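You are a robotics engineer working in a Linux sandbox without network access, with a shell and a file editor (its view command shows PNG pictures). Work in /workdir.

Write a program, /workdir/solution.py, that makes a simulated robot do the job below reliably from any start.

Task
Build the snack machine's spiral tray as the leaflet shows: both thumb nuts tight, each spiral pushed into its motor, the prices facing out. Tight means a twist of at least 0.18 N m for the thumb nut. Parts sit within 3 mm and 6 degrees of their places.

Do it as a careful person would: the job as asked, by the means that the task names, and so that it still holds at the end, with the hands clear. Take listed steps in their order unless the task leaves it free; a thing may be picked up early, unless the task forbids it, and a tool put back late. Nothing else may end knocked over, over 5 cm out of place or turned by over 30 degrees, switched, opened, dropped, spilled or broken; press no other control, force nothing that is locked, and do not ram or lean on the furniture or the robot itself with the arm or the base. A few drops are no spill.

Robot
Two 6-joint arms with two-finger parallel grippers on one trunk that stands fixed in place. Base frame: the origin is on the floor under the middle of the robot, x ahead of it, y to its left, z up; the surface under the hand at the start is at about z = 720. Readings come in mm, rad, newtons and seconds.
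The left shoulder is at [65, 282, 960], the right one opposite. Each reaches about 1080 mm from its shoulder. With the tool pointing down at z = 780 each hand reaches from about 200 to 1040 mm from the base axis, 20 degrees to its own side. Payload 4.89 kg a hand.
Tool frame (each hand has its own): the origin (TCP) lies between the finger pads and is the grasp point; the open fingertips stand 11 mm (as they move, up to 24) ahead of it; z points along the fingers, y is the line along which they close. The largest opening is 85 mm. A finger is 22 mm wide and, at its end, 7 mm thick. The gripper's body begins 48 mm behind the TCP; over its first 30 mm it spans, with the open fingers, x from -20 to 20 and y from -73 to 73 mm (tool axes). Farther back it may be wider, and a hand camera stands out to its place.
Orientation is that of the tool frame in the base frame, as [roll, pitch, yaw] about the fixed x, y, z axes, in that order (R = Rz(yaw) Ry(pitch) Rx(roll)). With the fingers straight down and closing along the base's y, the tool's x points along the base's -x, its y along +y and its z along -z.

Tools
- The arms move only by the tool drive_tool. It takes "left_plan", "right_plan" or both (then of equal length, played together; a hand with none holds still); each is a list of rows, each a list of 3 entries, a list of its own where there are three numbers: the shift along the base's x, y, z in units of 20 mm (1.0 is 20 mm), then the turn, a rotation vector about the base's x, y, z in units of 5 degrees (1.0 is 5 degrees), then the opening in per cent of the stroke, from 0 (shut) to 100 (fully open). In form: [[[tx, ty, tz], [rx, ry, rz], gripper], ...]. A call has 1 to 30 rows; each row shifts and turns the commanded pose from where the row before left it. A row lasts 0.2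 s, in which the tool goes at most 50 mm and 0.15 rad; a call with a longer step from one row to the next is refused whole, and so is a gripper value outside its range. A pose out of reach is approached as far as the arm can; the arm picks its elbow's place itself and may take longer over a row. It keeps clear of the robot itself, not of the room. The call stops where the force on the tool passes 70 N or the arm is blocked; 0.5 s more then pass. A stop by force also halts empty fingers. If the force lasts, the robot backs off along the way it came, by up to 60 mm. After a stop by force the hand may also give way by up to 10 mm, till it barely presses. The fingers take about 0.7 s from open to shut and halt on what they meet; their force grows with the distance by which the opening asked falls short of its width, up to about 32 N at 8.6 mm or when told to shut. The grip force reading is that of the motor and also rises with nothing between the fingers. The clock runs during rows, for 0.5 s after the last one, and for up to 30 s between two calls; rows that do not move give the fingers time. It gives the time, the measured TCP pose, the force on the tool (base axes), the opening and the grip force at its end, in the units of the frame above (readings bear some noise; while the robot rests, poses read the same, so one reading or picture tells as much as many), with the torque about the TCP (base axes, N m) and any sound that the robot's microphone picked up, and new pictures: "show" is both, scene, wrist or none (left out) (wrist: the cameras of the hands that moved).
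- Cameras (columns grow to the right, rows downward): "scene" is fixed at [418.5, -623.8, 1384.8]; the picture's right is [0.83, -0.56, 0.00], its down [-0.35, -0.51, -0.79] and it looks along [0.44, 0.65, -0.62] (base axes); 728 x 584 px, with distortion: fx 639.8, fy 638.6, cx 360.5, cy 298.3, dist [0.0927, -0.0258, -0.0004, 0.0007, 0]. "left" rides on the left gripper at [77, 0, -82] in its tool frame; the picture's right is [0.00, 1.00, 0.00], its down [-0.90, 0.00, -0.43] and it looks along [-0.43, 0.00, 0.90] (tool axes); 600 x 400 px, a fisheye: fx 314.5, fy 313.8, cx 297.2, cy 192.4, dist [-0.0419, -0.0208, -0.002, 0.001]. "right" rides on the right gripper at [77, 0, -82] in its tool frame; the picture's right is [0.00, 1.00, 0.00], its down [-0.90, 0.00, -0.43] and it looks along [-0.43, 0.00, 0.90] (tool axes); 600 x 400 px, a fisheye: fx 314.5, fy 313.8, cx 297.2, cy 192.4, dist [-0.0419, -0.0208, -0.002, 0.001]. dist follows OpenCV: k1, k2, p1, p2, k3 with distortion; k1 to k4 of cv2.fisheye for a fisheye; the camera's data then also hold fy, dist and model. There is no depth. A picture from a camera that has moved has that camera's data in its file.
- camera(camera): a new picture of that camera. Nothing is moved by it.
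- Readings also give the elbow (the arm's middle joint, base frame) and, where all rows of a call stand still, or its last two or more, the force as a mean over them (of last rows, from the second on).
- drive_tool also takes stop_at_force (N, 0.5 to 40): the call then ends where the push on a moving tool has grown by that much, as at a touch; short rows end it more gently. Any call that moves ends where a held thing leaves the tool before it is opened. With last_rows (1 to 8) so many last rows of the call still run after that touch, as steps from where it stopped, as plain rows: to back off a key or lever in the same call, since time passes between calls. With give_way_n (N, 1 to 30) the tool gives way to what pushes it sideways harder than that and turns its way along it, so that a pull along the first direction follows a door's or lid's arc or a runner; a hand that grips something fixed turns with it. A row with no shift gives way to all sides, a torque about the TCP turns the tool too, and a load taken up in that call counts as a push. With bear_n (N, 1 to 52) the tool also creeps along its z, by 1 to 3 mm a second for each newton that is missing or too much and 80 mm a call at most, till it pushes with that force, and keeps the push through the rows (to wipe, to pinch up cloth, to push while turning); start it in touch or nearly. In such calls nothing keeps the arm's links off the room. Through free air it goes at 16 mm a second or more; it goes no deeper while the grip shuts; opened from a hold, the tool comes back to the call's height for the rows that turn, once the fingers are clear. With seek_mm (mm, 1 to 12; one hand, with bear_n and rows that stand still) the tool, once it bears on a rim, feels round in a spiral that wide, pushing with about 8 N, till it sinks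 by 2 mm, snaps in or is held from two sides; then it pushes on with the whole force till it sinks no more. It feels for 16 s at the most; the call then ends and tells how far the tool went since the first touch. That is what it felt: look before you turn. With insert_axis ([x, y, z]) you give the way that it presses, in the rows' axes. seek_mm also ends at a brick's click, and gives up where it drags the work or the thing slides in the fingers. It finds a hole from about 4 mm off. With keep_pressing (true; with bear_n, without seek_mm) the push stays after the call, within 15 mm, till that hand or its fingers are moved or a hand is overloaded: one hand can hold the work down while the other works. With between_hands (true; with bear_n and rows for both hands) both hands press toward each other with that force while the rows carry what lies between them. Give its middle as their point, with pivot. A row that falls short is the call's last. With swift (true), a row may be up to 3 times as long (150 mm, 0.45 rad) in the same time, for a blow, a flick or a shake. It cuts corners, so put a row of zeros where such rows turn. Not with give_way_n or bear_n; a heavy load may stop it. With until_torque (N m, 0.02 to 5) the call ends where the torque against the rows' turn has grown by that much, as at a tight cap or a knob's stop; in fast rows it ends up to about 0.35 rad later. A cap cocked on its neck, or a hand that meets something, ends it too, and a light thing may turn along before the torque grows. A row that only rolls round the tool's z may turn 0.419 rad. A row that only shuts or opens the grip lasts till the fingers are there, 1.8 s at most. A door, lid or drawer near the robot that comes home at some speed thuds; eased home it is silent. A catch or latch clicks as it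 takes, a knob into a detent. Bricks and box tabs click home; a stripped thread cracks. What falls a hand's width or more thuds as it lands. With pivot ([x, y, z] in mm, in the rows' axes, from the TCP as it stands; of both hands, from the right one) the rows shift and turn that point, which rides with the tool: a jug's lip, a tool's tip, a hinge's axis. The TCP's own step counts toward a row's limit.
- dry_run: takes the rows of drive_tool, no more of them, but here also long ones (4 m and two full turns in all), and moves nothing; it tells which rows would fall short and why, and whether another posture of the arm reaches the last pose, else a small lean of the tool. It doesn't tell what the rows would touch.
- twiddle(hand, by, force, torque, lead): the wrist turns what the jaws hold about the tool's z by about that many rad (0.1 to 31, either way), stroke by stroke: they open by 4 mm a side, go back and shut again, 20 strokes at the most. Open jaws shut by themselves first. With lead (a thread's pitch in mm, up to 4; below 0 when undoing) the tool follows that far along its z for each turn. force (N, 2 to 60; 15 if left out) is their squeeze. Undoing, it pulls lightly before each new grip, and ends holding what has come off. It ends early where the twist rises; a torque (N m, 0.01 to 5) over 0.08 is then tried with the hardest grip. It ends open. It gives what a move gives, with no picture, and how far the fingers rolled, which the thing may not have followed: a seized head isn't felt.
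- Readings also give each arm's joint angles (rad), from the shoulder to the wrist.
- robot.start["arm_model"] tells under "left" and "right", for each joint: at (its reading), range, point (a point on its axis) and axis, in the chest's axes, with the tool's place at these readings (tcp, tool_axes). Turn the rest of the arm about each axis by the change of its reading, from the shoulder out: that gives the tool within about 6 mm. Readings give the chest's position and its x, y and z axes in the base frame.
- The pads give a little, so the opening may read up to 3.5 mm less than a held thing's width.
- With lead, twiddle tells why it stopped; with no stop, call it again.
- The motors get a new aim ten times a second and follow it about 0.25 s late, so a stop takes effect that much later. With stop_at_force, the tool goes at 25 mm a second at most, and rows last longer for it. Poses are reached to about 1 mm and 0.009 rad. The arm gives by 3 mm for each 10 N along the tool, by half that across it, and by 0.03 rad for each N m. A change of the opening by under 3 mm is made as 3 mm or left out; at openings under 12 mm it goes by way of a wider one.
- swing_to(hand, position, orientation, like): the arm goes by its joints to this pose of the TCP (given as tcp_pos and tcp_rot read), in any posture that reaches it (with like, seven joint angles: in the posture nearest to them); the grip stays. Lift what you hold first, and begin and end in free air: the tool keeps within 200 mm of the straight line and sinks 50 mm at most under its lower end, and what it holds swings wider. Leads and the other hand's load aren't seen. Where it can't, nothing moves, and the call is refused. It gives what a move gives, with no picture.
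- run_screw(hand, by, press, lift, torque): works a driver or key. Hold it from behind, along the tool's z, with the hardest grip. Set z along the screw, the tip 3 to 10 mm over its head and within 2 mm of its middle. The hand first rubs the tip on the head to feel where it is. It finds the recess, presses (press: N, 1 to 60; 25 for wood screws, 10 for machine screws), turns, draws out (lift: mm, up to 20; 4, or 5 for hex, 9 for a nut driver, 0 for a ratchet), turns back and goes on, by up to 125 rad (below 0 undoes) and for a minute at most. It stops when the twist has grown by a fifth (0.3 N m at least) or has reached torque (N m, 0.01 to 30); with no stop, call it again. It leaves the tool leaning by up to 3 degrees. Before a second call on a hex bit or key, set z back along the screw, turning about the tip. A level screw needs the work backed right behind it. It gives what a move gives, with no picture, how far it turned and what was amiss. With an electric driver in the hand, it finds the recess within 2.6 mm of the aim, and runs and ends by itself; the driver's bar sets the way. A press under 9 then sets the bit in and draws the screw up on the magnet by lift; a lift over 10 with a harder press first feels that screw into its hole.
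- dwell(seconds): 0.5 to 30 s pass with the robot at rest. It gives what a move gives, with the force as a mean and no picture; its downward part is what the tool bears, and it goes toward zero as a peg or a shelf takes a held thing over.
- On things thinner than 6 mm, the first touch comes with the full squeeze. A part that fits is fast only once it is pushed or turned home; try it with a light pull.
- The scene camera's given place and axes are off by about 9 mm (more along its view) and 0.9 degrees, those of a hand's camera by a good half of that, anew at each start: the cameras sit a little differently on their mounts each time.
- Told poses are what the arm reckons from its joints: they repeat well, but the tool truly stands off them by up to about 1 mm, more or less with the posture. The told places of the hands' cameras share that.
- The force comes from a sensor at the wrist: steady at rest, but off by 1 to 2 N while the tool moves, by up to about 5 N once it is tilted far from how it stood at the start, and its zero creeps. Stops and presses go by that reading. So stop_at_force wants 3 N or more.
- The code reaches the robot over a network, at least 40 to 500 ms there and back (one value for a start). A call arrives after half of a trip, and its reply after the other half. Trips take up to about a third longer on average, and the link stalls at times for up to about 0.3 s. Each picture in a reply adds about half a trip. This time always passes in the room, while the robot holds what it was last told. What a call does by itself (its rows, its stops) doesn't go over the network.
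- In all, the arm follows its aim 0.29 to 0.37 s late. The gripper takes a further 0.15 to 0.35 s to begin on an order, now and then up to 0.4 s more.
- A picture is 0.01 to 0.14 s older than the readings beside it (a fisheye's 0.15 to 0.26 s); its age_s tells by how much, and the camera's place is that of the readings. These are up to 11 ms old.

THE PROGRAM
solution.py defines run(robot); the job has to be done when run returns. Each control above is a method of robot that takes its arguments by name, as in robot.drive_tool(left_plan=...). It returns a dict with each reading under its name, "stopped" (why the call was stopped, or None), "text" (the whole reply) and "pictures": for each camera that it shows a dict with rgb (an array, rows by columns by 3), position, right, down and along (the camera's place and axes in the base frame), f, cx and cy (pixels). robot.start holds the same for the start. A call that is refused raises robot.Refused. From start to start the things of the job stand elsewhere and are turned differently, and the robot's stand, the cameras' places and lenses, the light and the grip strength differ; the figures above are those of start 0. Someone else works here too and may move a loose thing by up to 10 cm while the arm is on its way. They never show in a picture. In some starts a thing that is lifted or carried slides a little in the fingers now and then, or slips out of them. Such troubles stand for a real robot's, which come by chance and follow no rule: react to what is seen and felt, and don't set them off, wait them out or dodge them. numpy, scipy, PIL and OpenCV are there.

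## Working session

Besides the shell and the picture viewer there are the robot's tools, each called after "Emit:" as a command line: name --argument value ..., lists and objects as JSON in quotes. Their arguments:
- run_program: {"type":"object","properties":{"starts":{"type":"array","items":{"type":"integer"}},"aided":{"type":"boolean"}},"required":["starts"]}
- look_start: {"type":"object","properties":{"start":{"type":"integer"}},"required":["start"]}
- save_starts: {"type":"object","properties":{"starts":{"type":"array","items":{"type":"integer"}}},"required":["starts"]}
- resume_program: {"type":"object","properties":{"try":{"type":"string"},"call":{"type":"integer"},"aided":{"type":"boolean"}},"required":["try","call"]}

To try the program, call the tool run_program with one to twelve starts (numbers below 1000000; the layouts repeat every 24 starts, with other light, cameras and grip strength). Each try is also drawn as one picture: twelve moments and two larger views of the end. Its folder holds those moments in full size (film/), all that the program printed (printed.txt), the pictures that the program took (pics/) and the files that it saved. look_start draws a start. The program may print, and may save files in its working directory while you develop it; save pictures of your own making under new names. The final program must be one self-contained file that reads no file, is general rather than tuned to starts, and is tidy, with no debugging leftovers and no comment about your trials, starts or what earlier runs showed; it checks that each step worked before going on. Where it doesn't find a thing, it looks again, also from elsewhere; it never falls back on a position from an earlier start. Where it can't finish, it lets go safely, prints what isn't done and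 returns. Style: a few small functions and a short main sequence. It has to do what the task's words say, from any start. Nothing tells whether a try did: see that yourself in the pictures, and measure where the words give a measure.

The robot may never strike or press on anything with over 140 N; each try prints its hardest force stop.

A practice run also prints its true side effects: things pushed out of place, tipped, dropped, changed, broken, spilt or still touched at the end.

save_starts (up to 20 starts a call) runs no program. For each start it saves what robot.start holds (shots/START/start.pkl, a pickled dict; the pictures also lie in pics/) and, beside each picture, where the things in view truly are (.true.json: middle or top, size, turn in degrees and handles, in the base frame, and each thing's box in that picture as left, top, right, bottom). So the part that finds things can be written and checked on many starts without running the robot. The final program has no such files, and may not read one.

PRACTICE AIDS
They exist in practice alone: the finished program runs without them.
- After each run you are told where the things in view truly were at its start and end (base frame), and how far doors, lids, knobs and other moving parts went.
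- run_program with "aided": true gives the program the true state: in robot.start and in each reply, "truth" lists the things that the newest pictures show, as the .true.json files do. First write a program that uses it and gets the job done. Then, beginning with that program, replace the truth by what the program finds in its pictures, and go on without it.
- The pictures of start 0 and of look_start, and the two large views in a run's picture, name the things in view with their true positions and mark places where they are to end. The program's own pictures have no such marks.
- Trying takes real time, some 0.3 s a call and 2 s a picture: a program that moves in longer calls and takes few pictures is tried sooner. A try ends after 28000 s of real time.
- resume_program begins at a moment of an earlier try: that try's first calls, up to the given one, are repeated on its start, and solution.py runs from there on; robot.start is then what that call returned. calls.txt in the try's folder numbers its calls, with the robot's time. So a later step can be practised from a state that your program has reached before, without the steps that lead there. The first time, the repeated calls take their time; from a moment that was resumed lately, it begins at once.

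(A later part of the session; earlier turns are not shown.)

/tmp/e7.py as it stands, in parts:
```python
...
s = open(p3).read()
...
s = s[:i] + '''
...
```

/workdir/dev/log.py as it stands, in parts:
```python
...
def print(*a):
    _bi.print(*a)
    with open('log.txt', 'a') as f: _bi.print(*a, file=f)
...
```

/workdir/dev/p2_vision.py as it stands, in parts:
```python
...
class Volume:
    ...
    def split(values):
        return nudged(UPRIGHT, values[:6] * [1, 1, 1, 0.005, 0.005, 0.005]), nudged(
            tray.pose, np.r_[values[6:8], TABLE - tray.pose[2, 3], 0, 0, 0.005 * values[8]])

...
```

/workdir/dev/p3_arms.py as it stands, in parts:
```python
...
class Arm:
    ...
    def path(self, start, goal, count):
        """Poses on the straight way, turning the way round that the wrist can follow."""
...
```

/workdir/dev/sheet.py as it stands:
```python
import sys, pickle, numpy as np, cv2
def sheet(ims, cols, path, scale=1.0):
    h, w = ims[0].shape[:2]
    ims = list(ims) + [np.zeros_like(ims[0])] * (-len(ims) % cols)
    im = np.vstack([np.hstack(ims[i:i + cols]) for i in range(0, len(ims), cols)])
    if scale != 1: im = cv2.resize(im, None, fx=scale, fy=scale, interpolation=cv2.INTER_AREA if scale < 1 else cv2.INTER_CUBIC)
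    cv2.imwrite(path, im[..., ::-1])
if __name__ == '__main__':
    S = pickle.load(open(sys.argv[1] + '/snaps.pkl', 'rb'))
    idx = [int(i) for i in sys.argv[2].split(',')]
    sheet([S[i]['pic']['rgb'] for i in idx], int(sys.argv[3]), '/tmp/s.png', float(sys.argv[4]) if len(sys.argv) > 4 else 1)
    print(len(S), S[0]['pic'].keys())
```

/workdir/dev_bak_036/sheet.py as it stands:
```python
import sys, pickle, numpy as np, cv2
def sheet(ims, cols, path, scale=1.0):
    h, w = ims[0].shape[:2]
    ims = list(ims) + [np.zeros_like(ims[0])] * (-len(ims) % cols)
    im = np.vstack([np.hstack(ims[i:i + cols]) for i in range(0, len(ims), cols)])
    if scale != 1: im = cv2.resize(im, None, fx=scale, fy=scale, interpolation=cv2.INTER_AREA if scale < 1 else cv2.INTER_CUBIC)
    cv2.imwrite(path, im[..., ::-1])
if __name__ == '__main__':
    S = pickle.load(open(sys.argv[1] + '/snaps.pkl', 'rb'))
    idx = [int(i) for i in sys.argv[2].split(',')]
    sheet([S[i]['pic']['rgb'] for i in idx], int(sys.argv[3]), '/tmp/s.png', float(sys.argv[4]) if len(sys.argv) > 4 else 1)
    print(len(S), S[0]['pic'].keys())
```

View /tmp/s1.png

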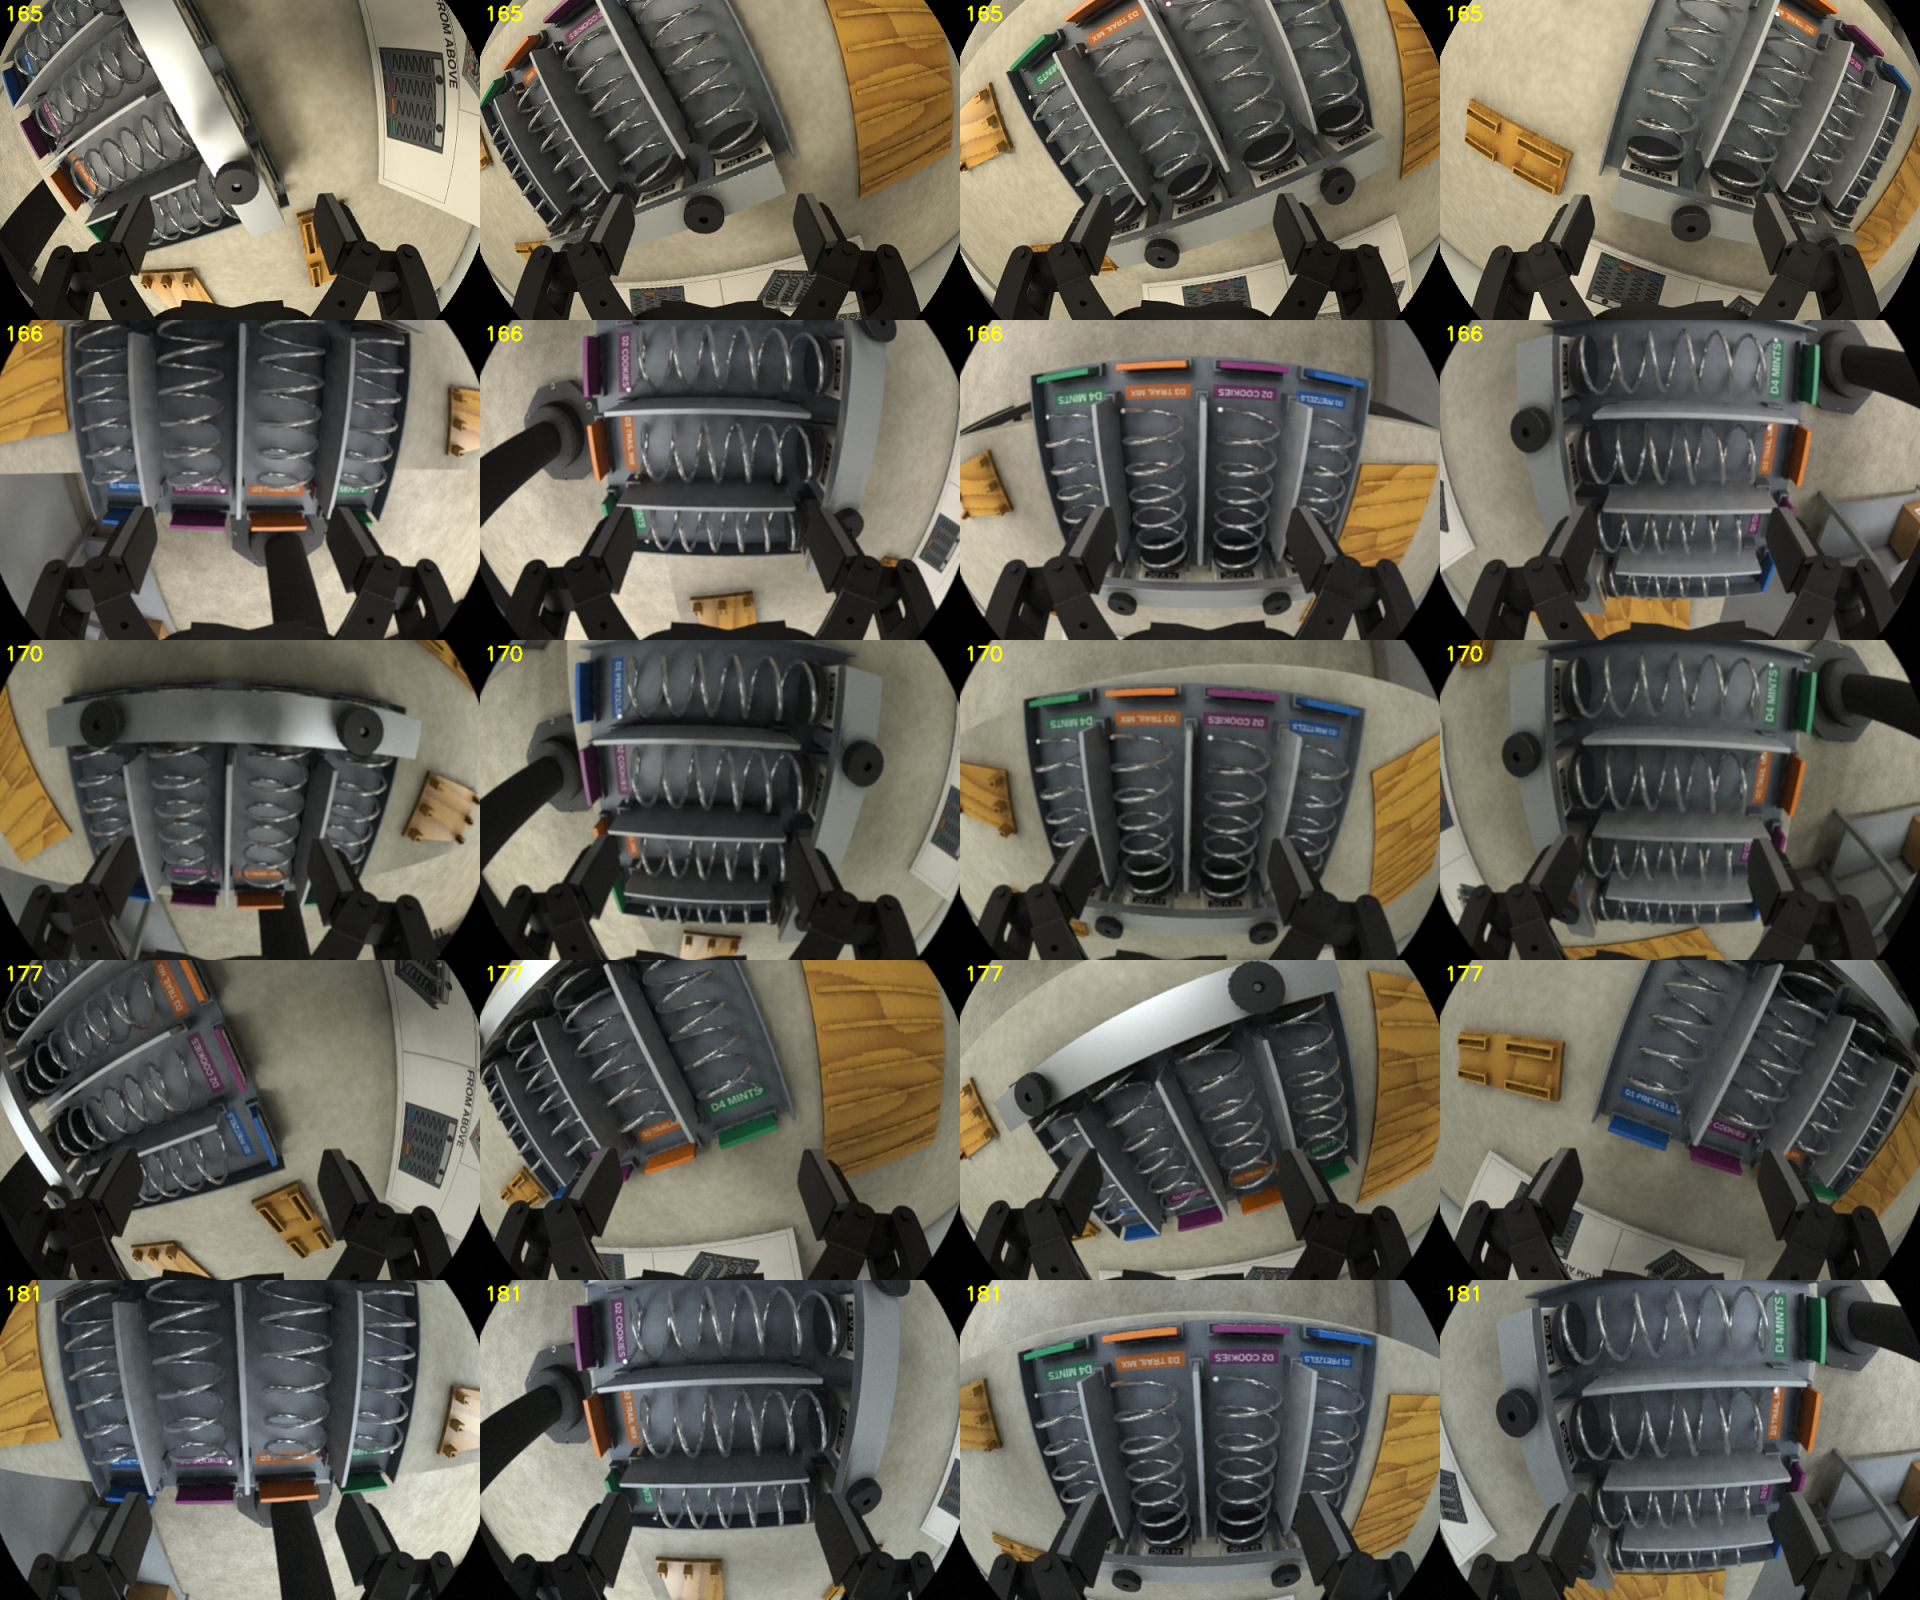

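View /tmp/s2.png

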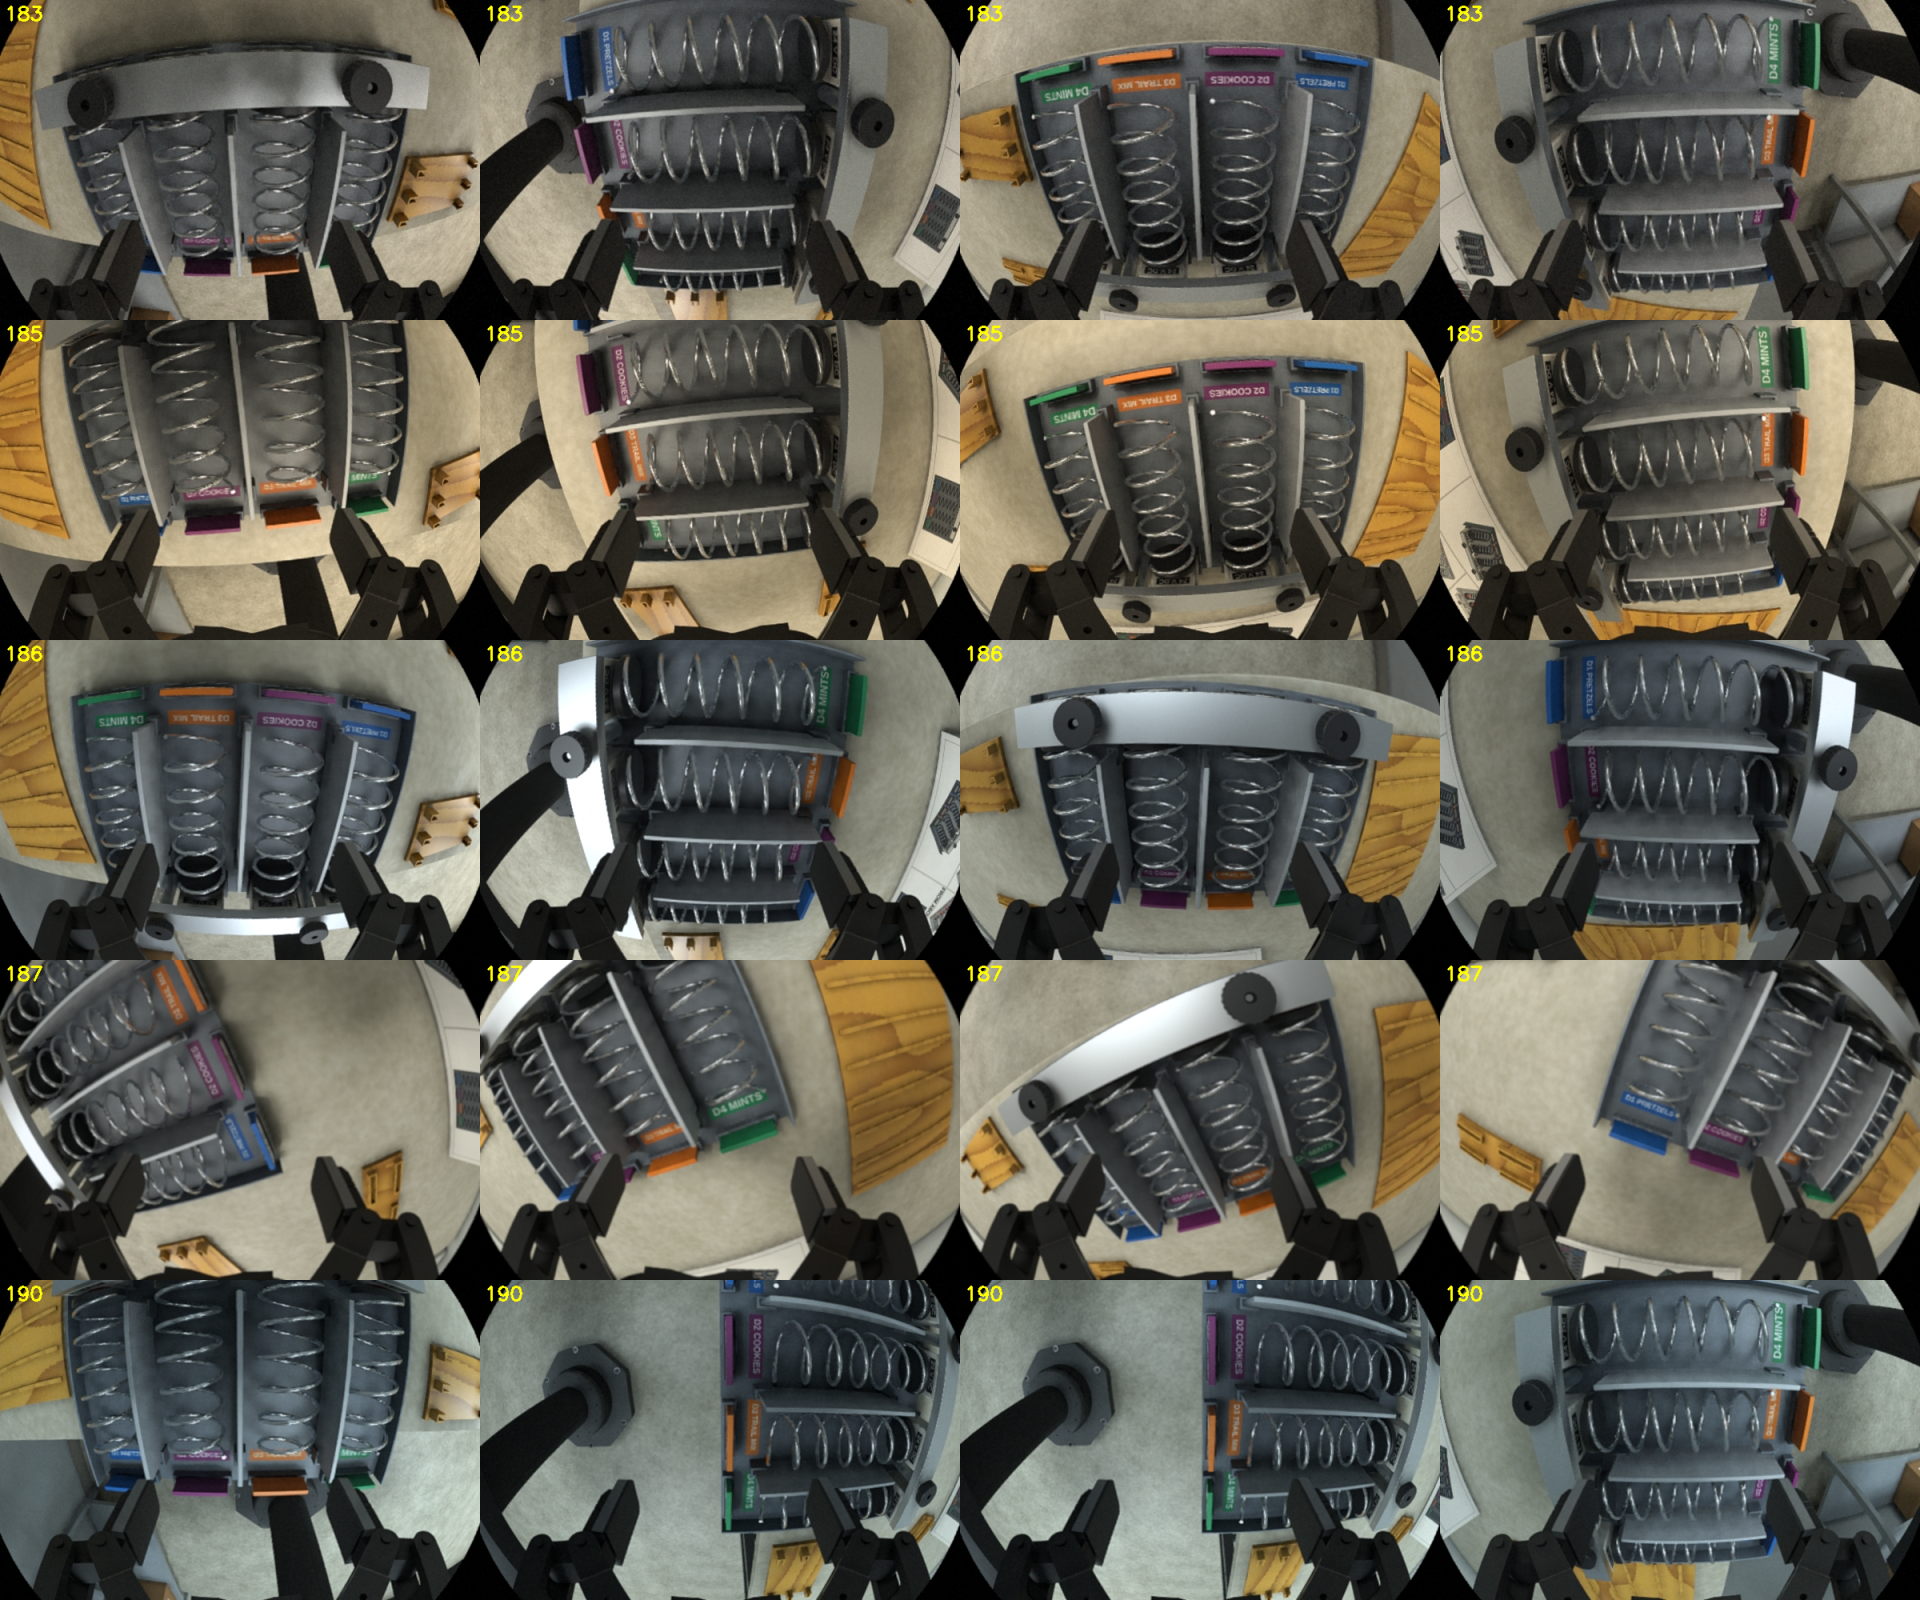

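```bash
cd /workdir && cat > /tmp/a.py <<'E'
import glob,os,cv2,sys
sys.path.insert(0,'dev')
from sheet import sheet
def pics(d): return sorted((f for f in glob.glob(d+'/pics/*.png') if not os.path.basename(f).startswith('000')),key=lambda f:int(os.path.basename(f).split('_')[0]))
P=pics('runs/036_start168'); print(len(P))
ims=[]
for p in (125,137,138,139,140,141,142,143,275):
    im=cv2.imread(P[p-1])[...,::-1].copy(); cv2.putText(im,str(p),(5,25),0,.8,(255,255,0),2); ims.append(im)
sheet(ims,3,'/tmp/s.png')
E
python /tmp/a.py; sed -n 505,520p runs/036_start168/calls.txt; cat dev/resume.sh; cat dev/x_drop.py
```

```text
275
505 1332.5 s drive_tool
506 1332.6 s camera
507 1334.2 s drive_tool
508 1335.2 s drive_tool
509 1337.9 s drive_tool
510 1339.2 s drive_tool
511 1340.1 s drive_tool
512 1341.8 s drive_tool
513 1345.2 s drive_tool
514 1346.1 s drive_tool
515 1347.6 s drive_tool
516 1349.3 s drive_tool
517 1351.4 s drive_tool
518 1351.5 s camera
519 1353.4 s drive_tool
520 1353.5 s camera
#!/bin/bash
# usage: dev/resume.sh runs/016_start0 05 [extra files] -> builds solution.py that goes on from that state; prints the call number
cd /workdir; python - "$1" "$2" <<'P'
import sys, pickle, base64
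st = pickle.load(open('%s/state%s.pkl' % tuple(sys.argv[1:3]), 'rb'))
if '016_start0' in sys.argv[1]: st['calls'] -= 2
open('/tmp/resume.py', 'w').write('''
import base64 as _b
_ST = _pickle.loads(_b.b64decode(%r))
_state['calls'] = _ST['calls'] - 2
def prepare(b):
    K = {k.name: k for k in PARTS}
    b.tray, b.leaflet, b.racks = Thing(TRAY, _ST['tray']), Thing(LEAFLET, _ST['leaflet']), _ST['racks']
    b.loose = [Thing(K[k], T) for k, T in _ST['loose']]; b.fitted = [Thing(K[k], T) for k, T in _ST['fitted']]
    for a, m in zip(b.arms, _ST['mounts']): a.mount = m
''' % base64.b64encode(pickle.dumps(st)))
print('call', st['calls'])
P
shift; shift; dev/build.sh /tmp/resume.py "$@"

# ---- dev: opens the jaws during a carry, to practise recovery
import random as _random
_rng = _random.Random(0)
_armed = dict(moves=None, arm=None)
RATE = 0.1
_pick0, _drive0, _run1 = pick, Arm.drive, run
def run(robot):
    _rng.seed(int(abs(robot.start['right_tcp_pos'][0]) * 1000) + int(robot.start['pictures']['left']['rgb'].sum()))
    _run1(robot)
def pick(bench, thing, hop):
    held = _pick0(bench, thing, hop)
    _armed.update(moves=None if _rng.random() > RATE else int(_rng.random() < 0.45), arm=hop.arm, width=hop.width)
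    return held
def _drive(arm, steps, **options):
    if _armed['moves'] is None or arm is not _armed['arm'] or arm.opening or len(steps) < 4 or norm(steps[0][:3]) < 10 or options: return _drive0(arm, steps, **options)
    if _armed['moves'] > 0: _armed['moves'] = -1; return _drive0(arm, steps, **options)
    n = len(steps) - 1 if _armed['moves'] == 0 else int(_rng.uniform(0.1, 1) * (len(steps) - 1))
    _armed['moves'] = None
    rows = [[list(s[:3] / 20), list(np.degrees(s[3:]) / 5), 0 if i < n else min(100, (_armed['width'] + 6) / OPEN * 100)] for i, s in enumerate(steps[:n + 3])]
    for part in (rows[:-30], rows[-30:]):
        if part: arm.read(arm.robot.drive_tool(**{arm.side + '_plan': part}))
    _log('INJECTED DROP at', arm.tool[:3, 3])
    return 'the held thing left the tool'
Arm.drive = _drive
```

View /tmp/s.png

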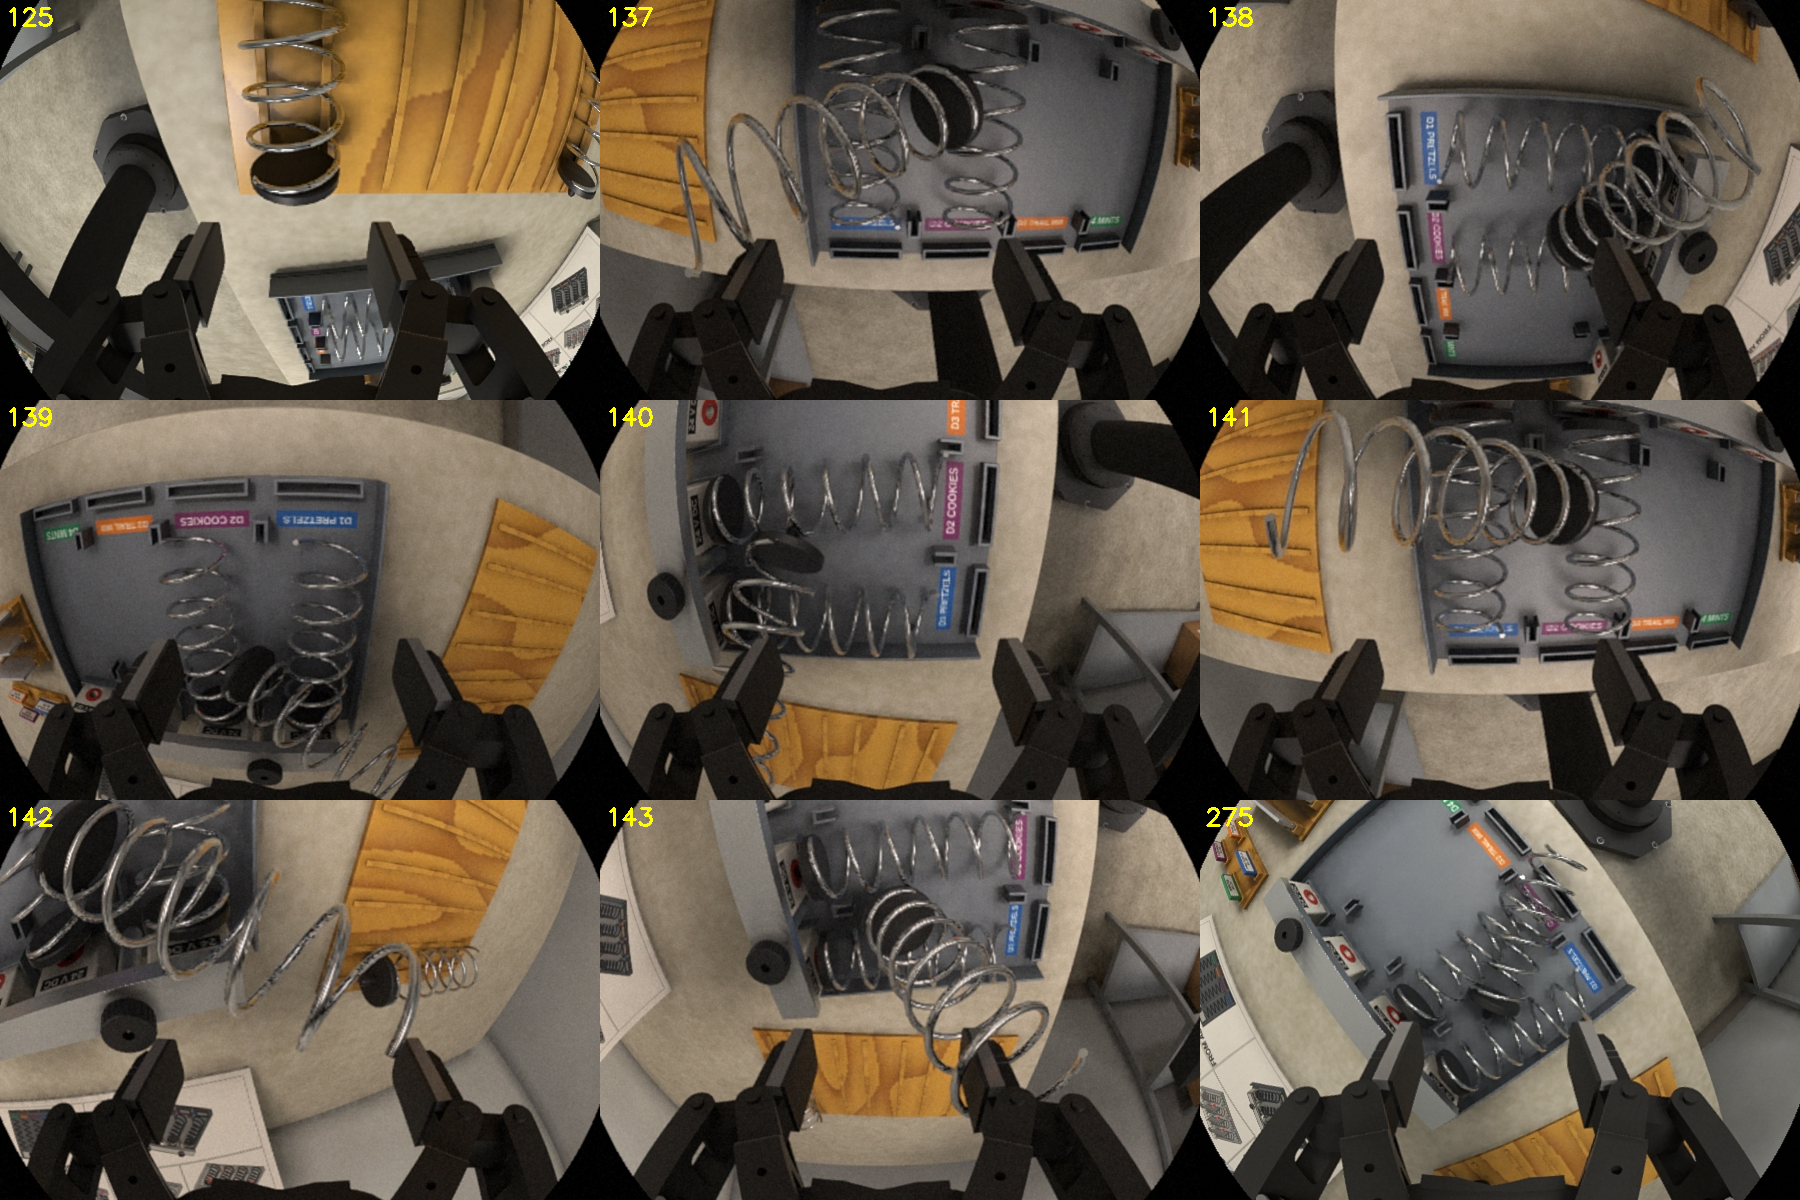

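```bash
cd /workdir && cmp solution.py solution_036.py && wc -l solution.py && ls
```

```text
1767 solution.py
dev
dev_bak_021
dev_bak_022
dev_bak_024
dev_bak_025
dev_bak_026
dev_bak_029
dev_bak_030
dev_bak_034
dev_bak_035
dev_bak_036
pics
runs
shots
solution.py
solution_036.py
start0
```

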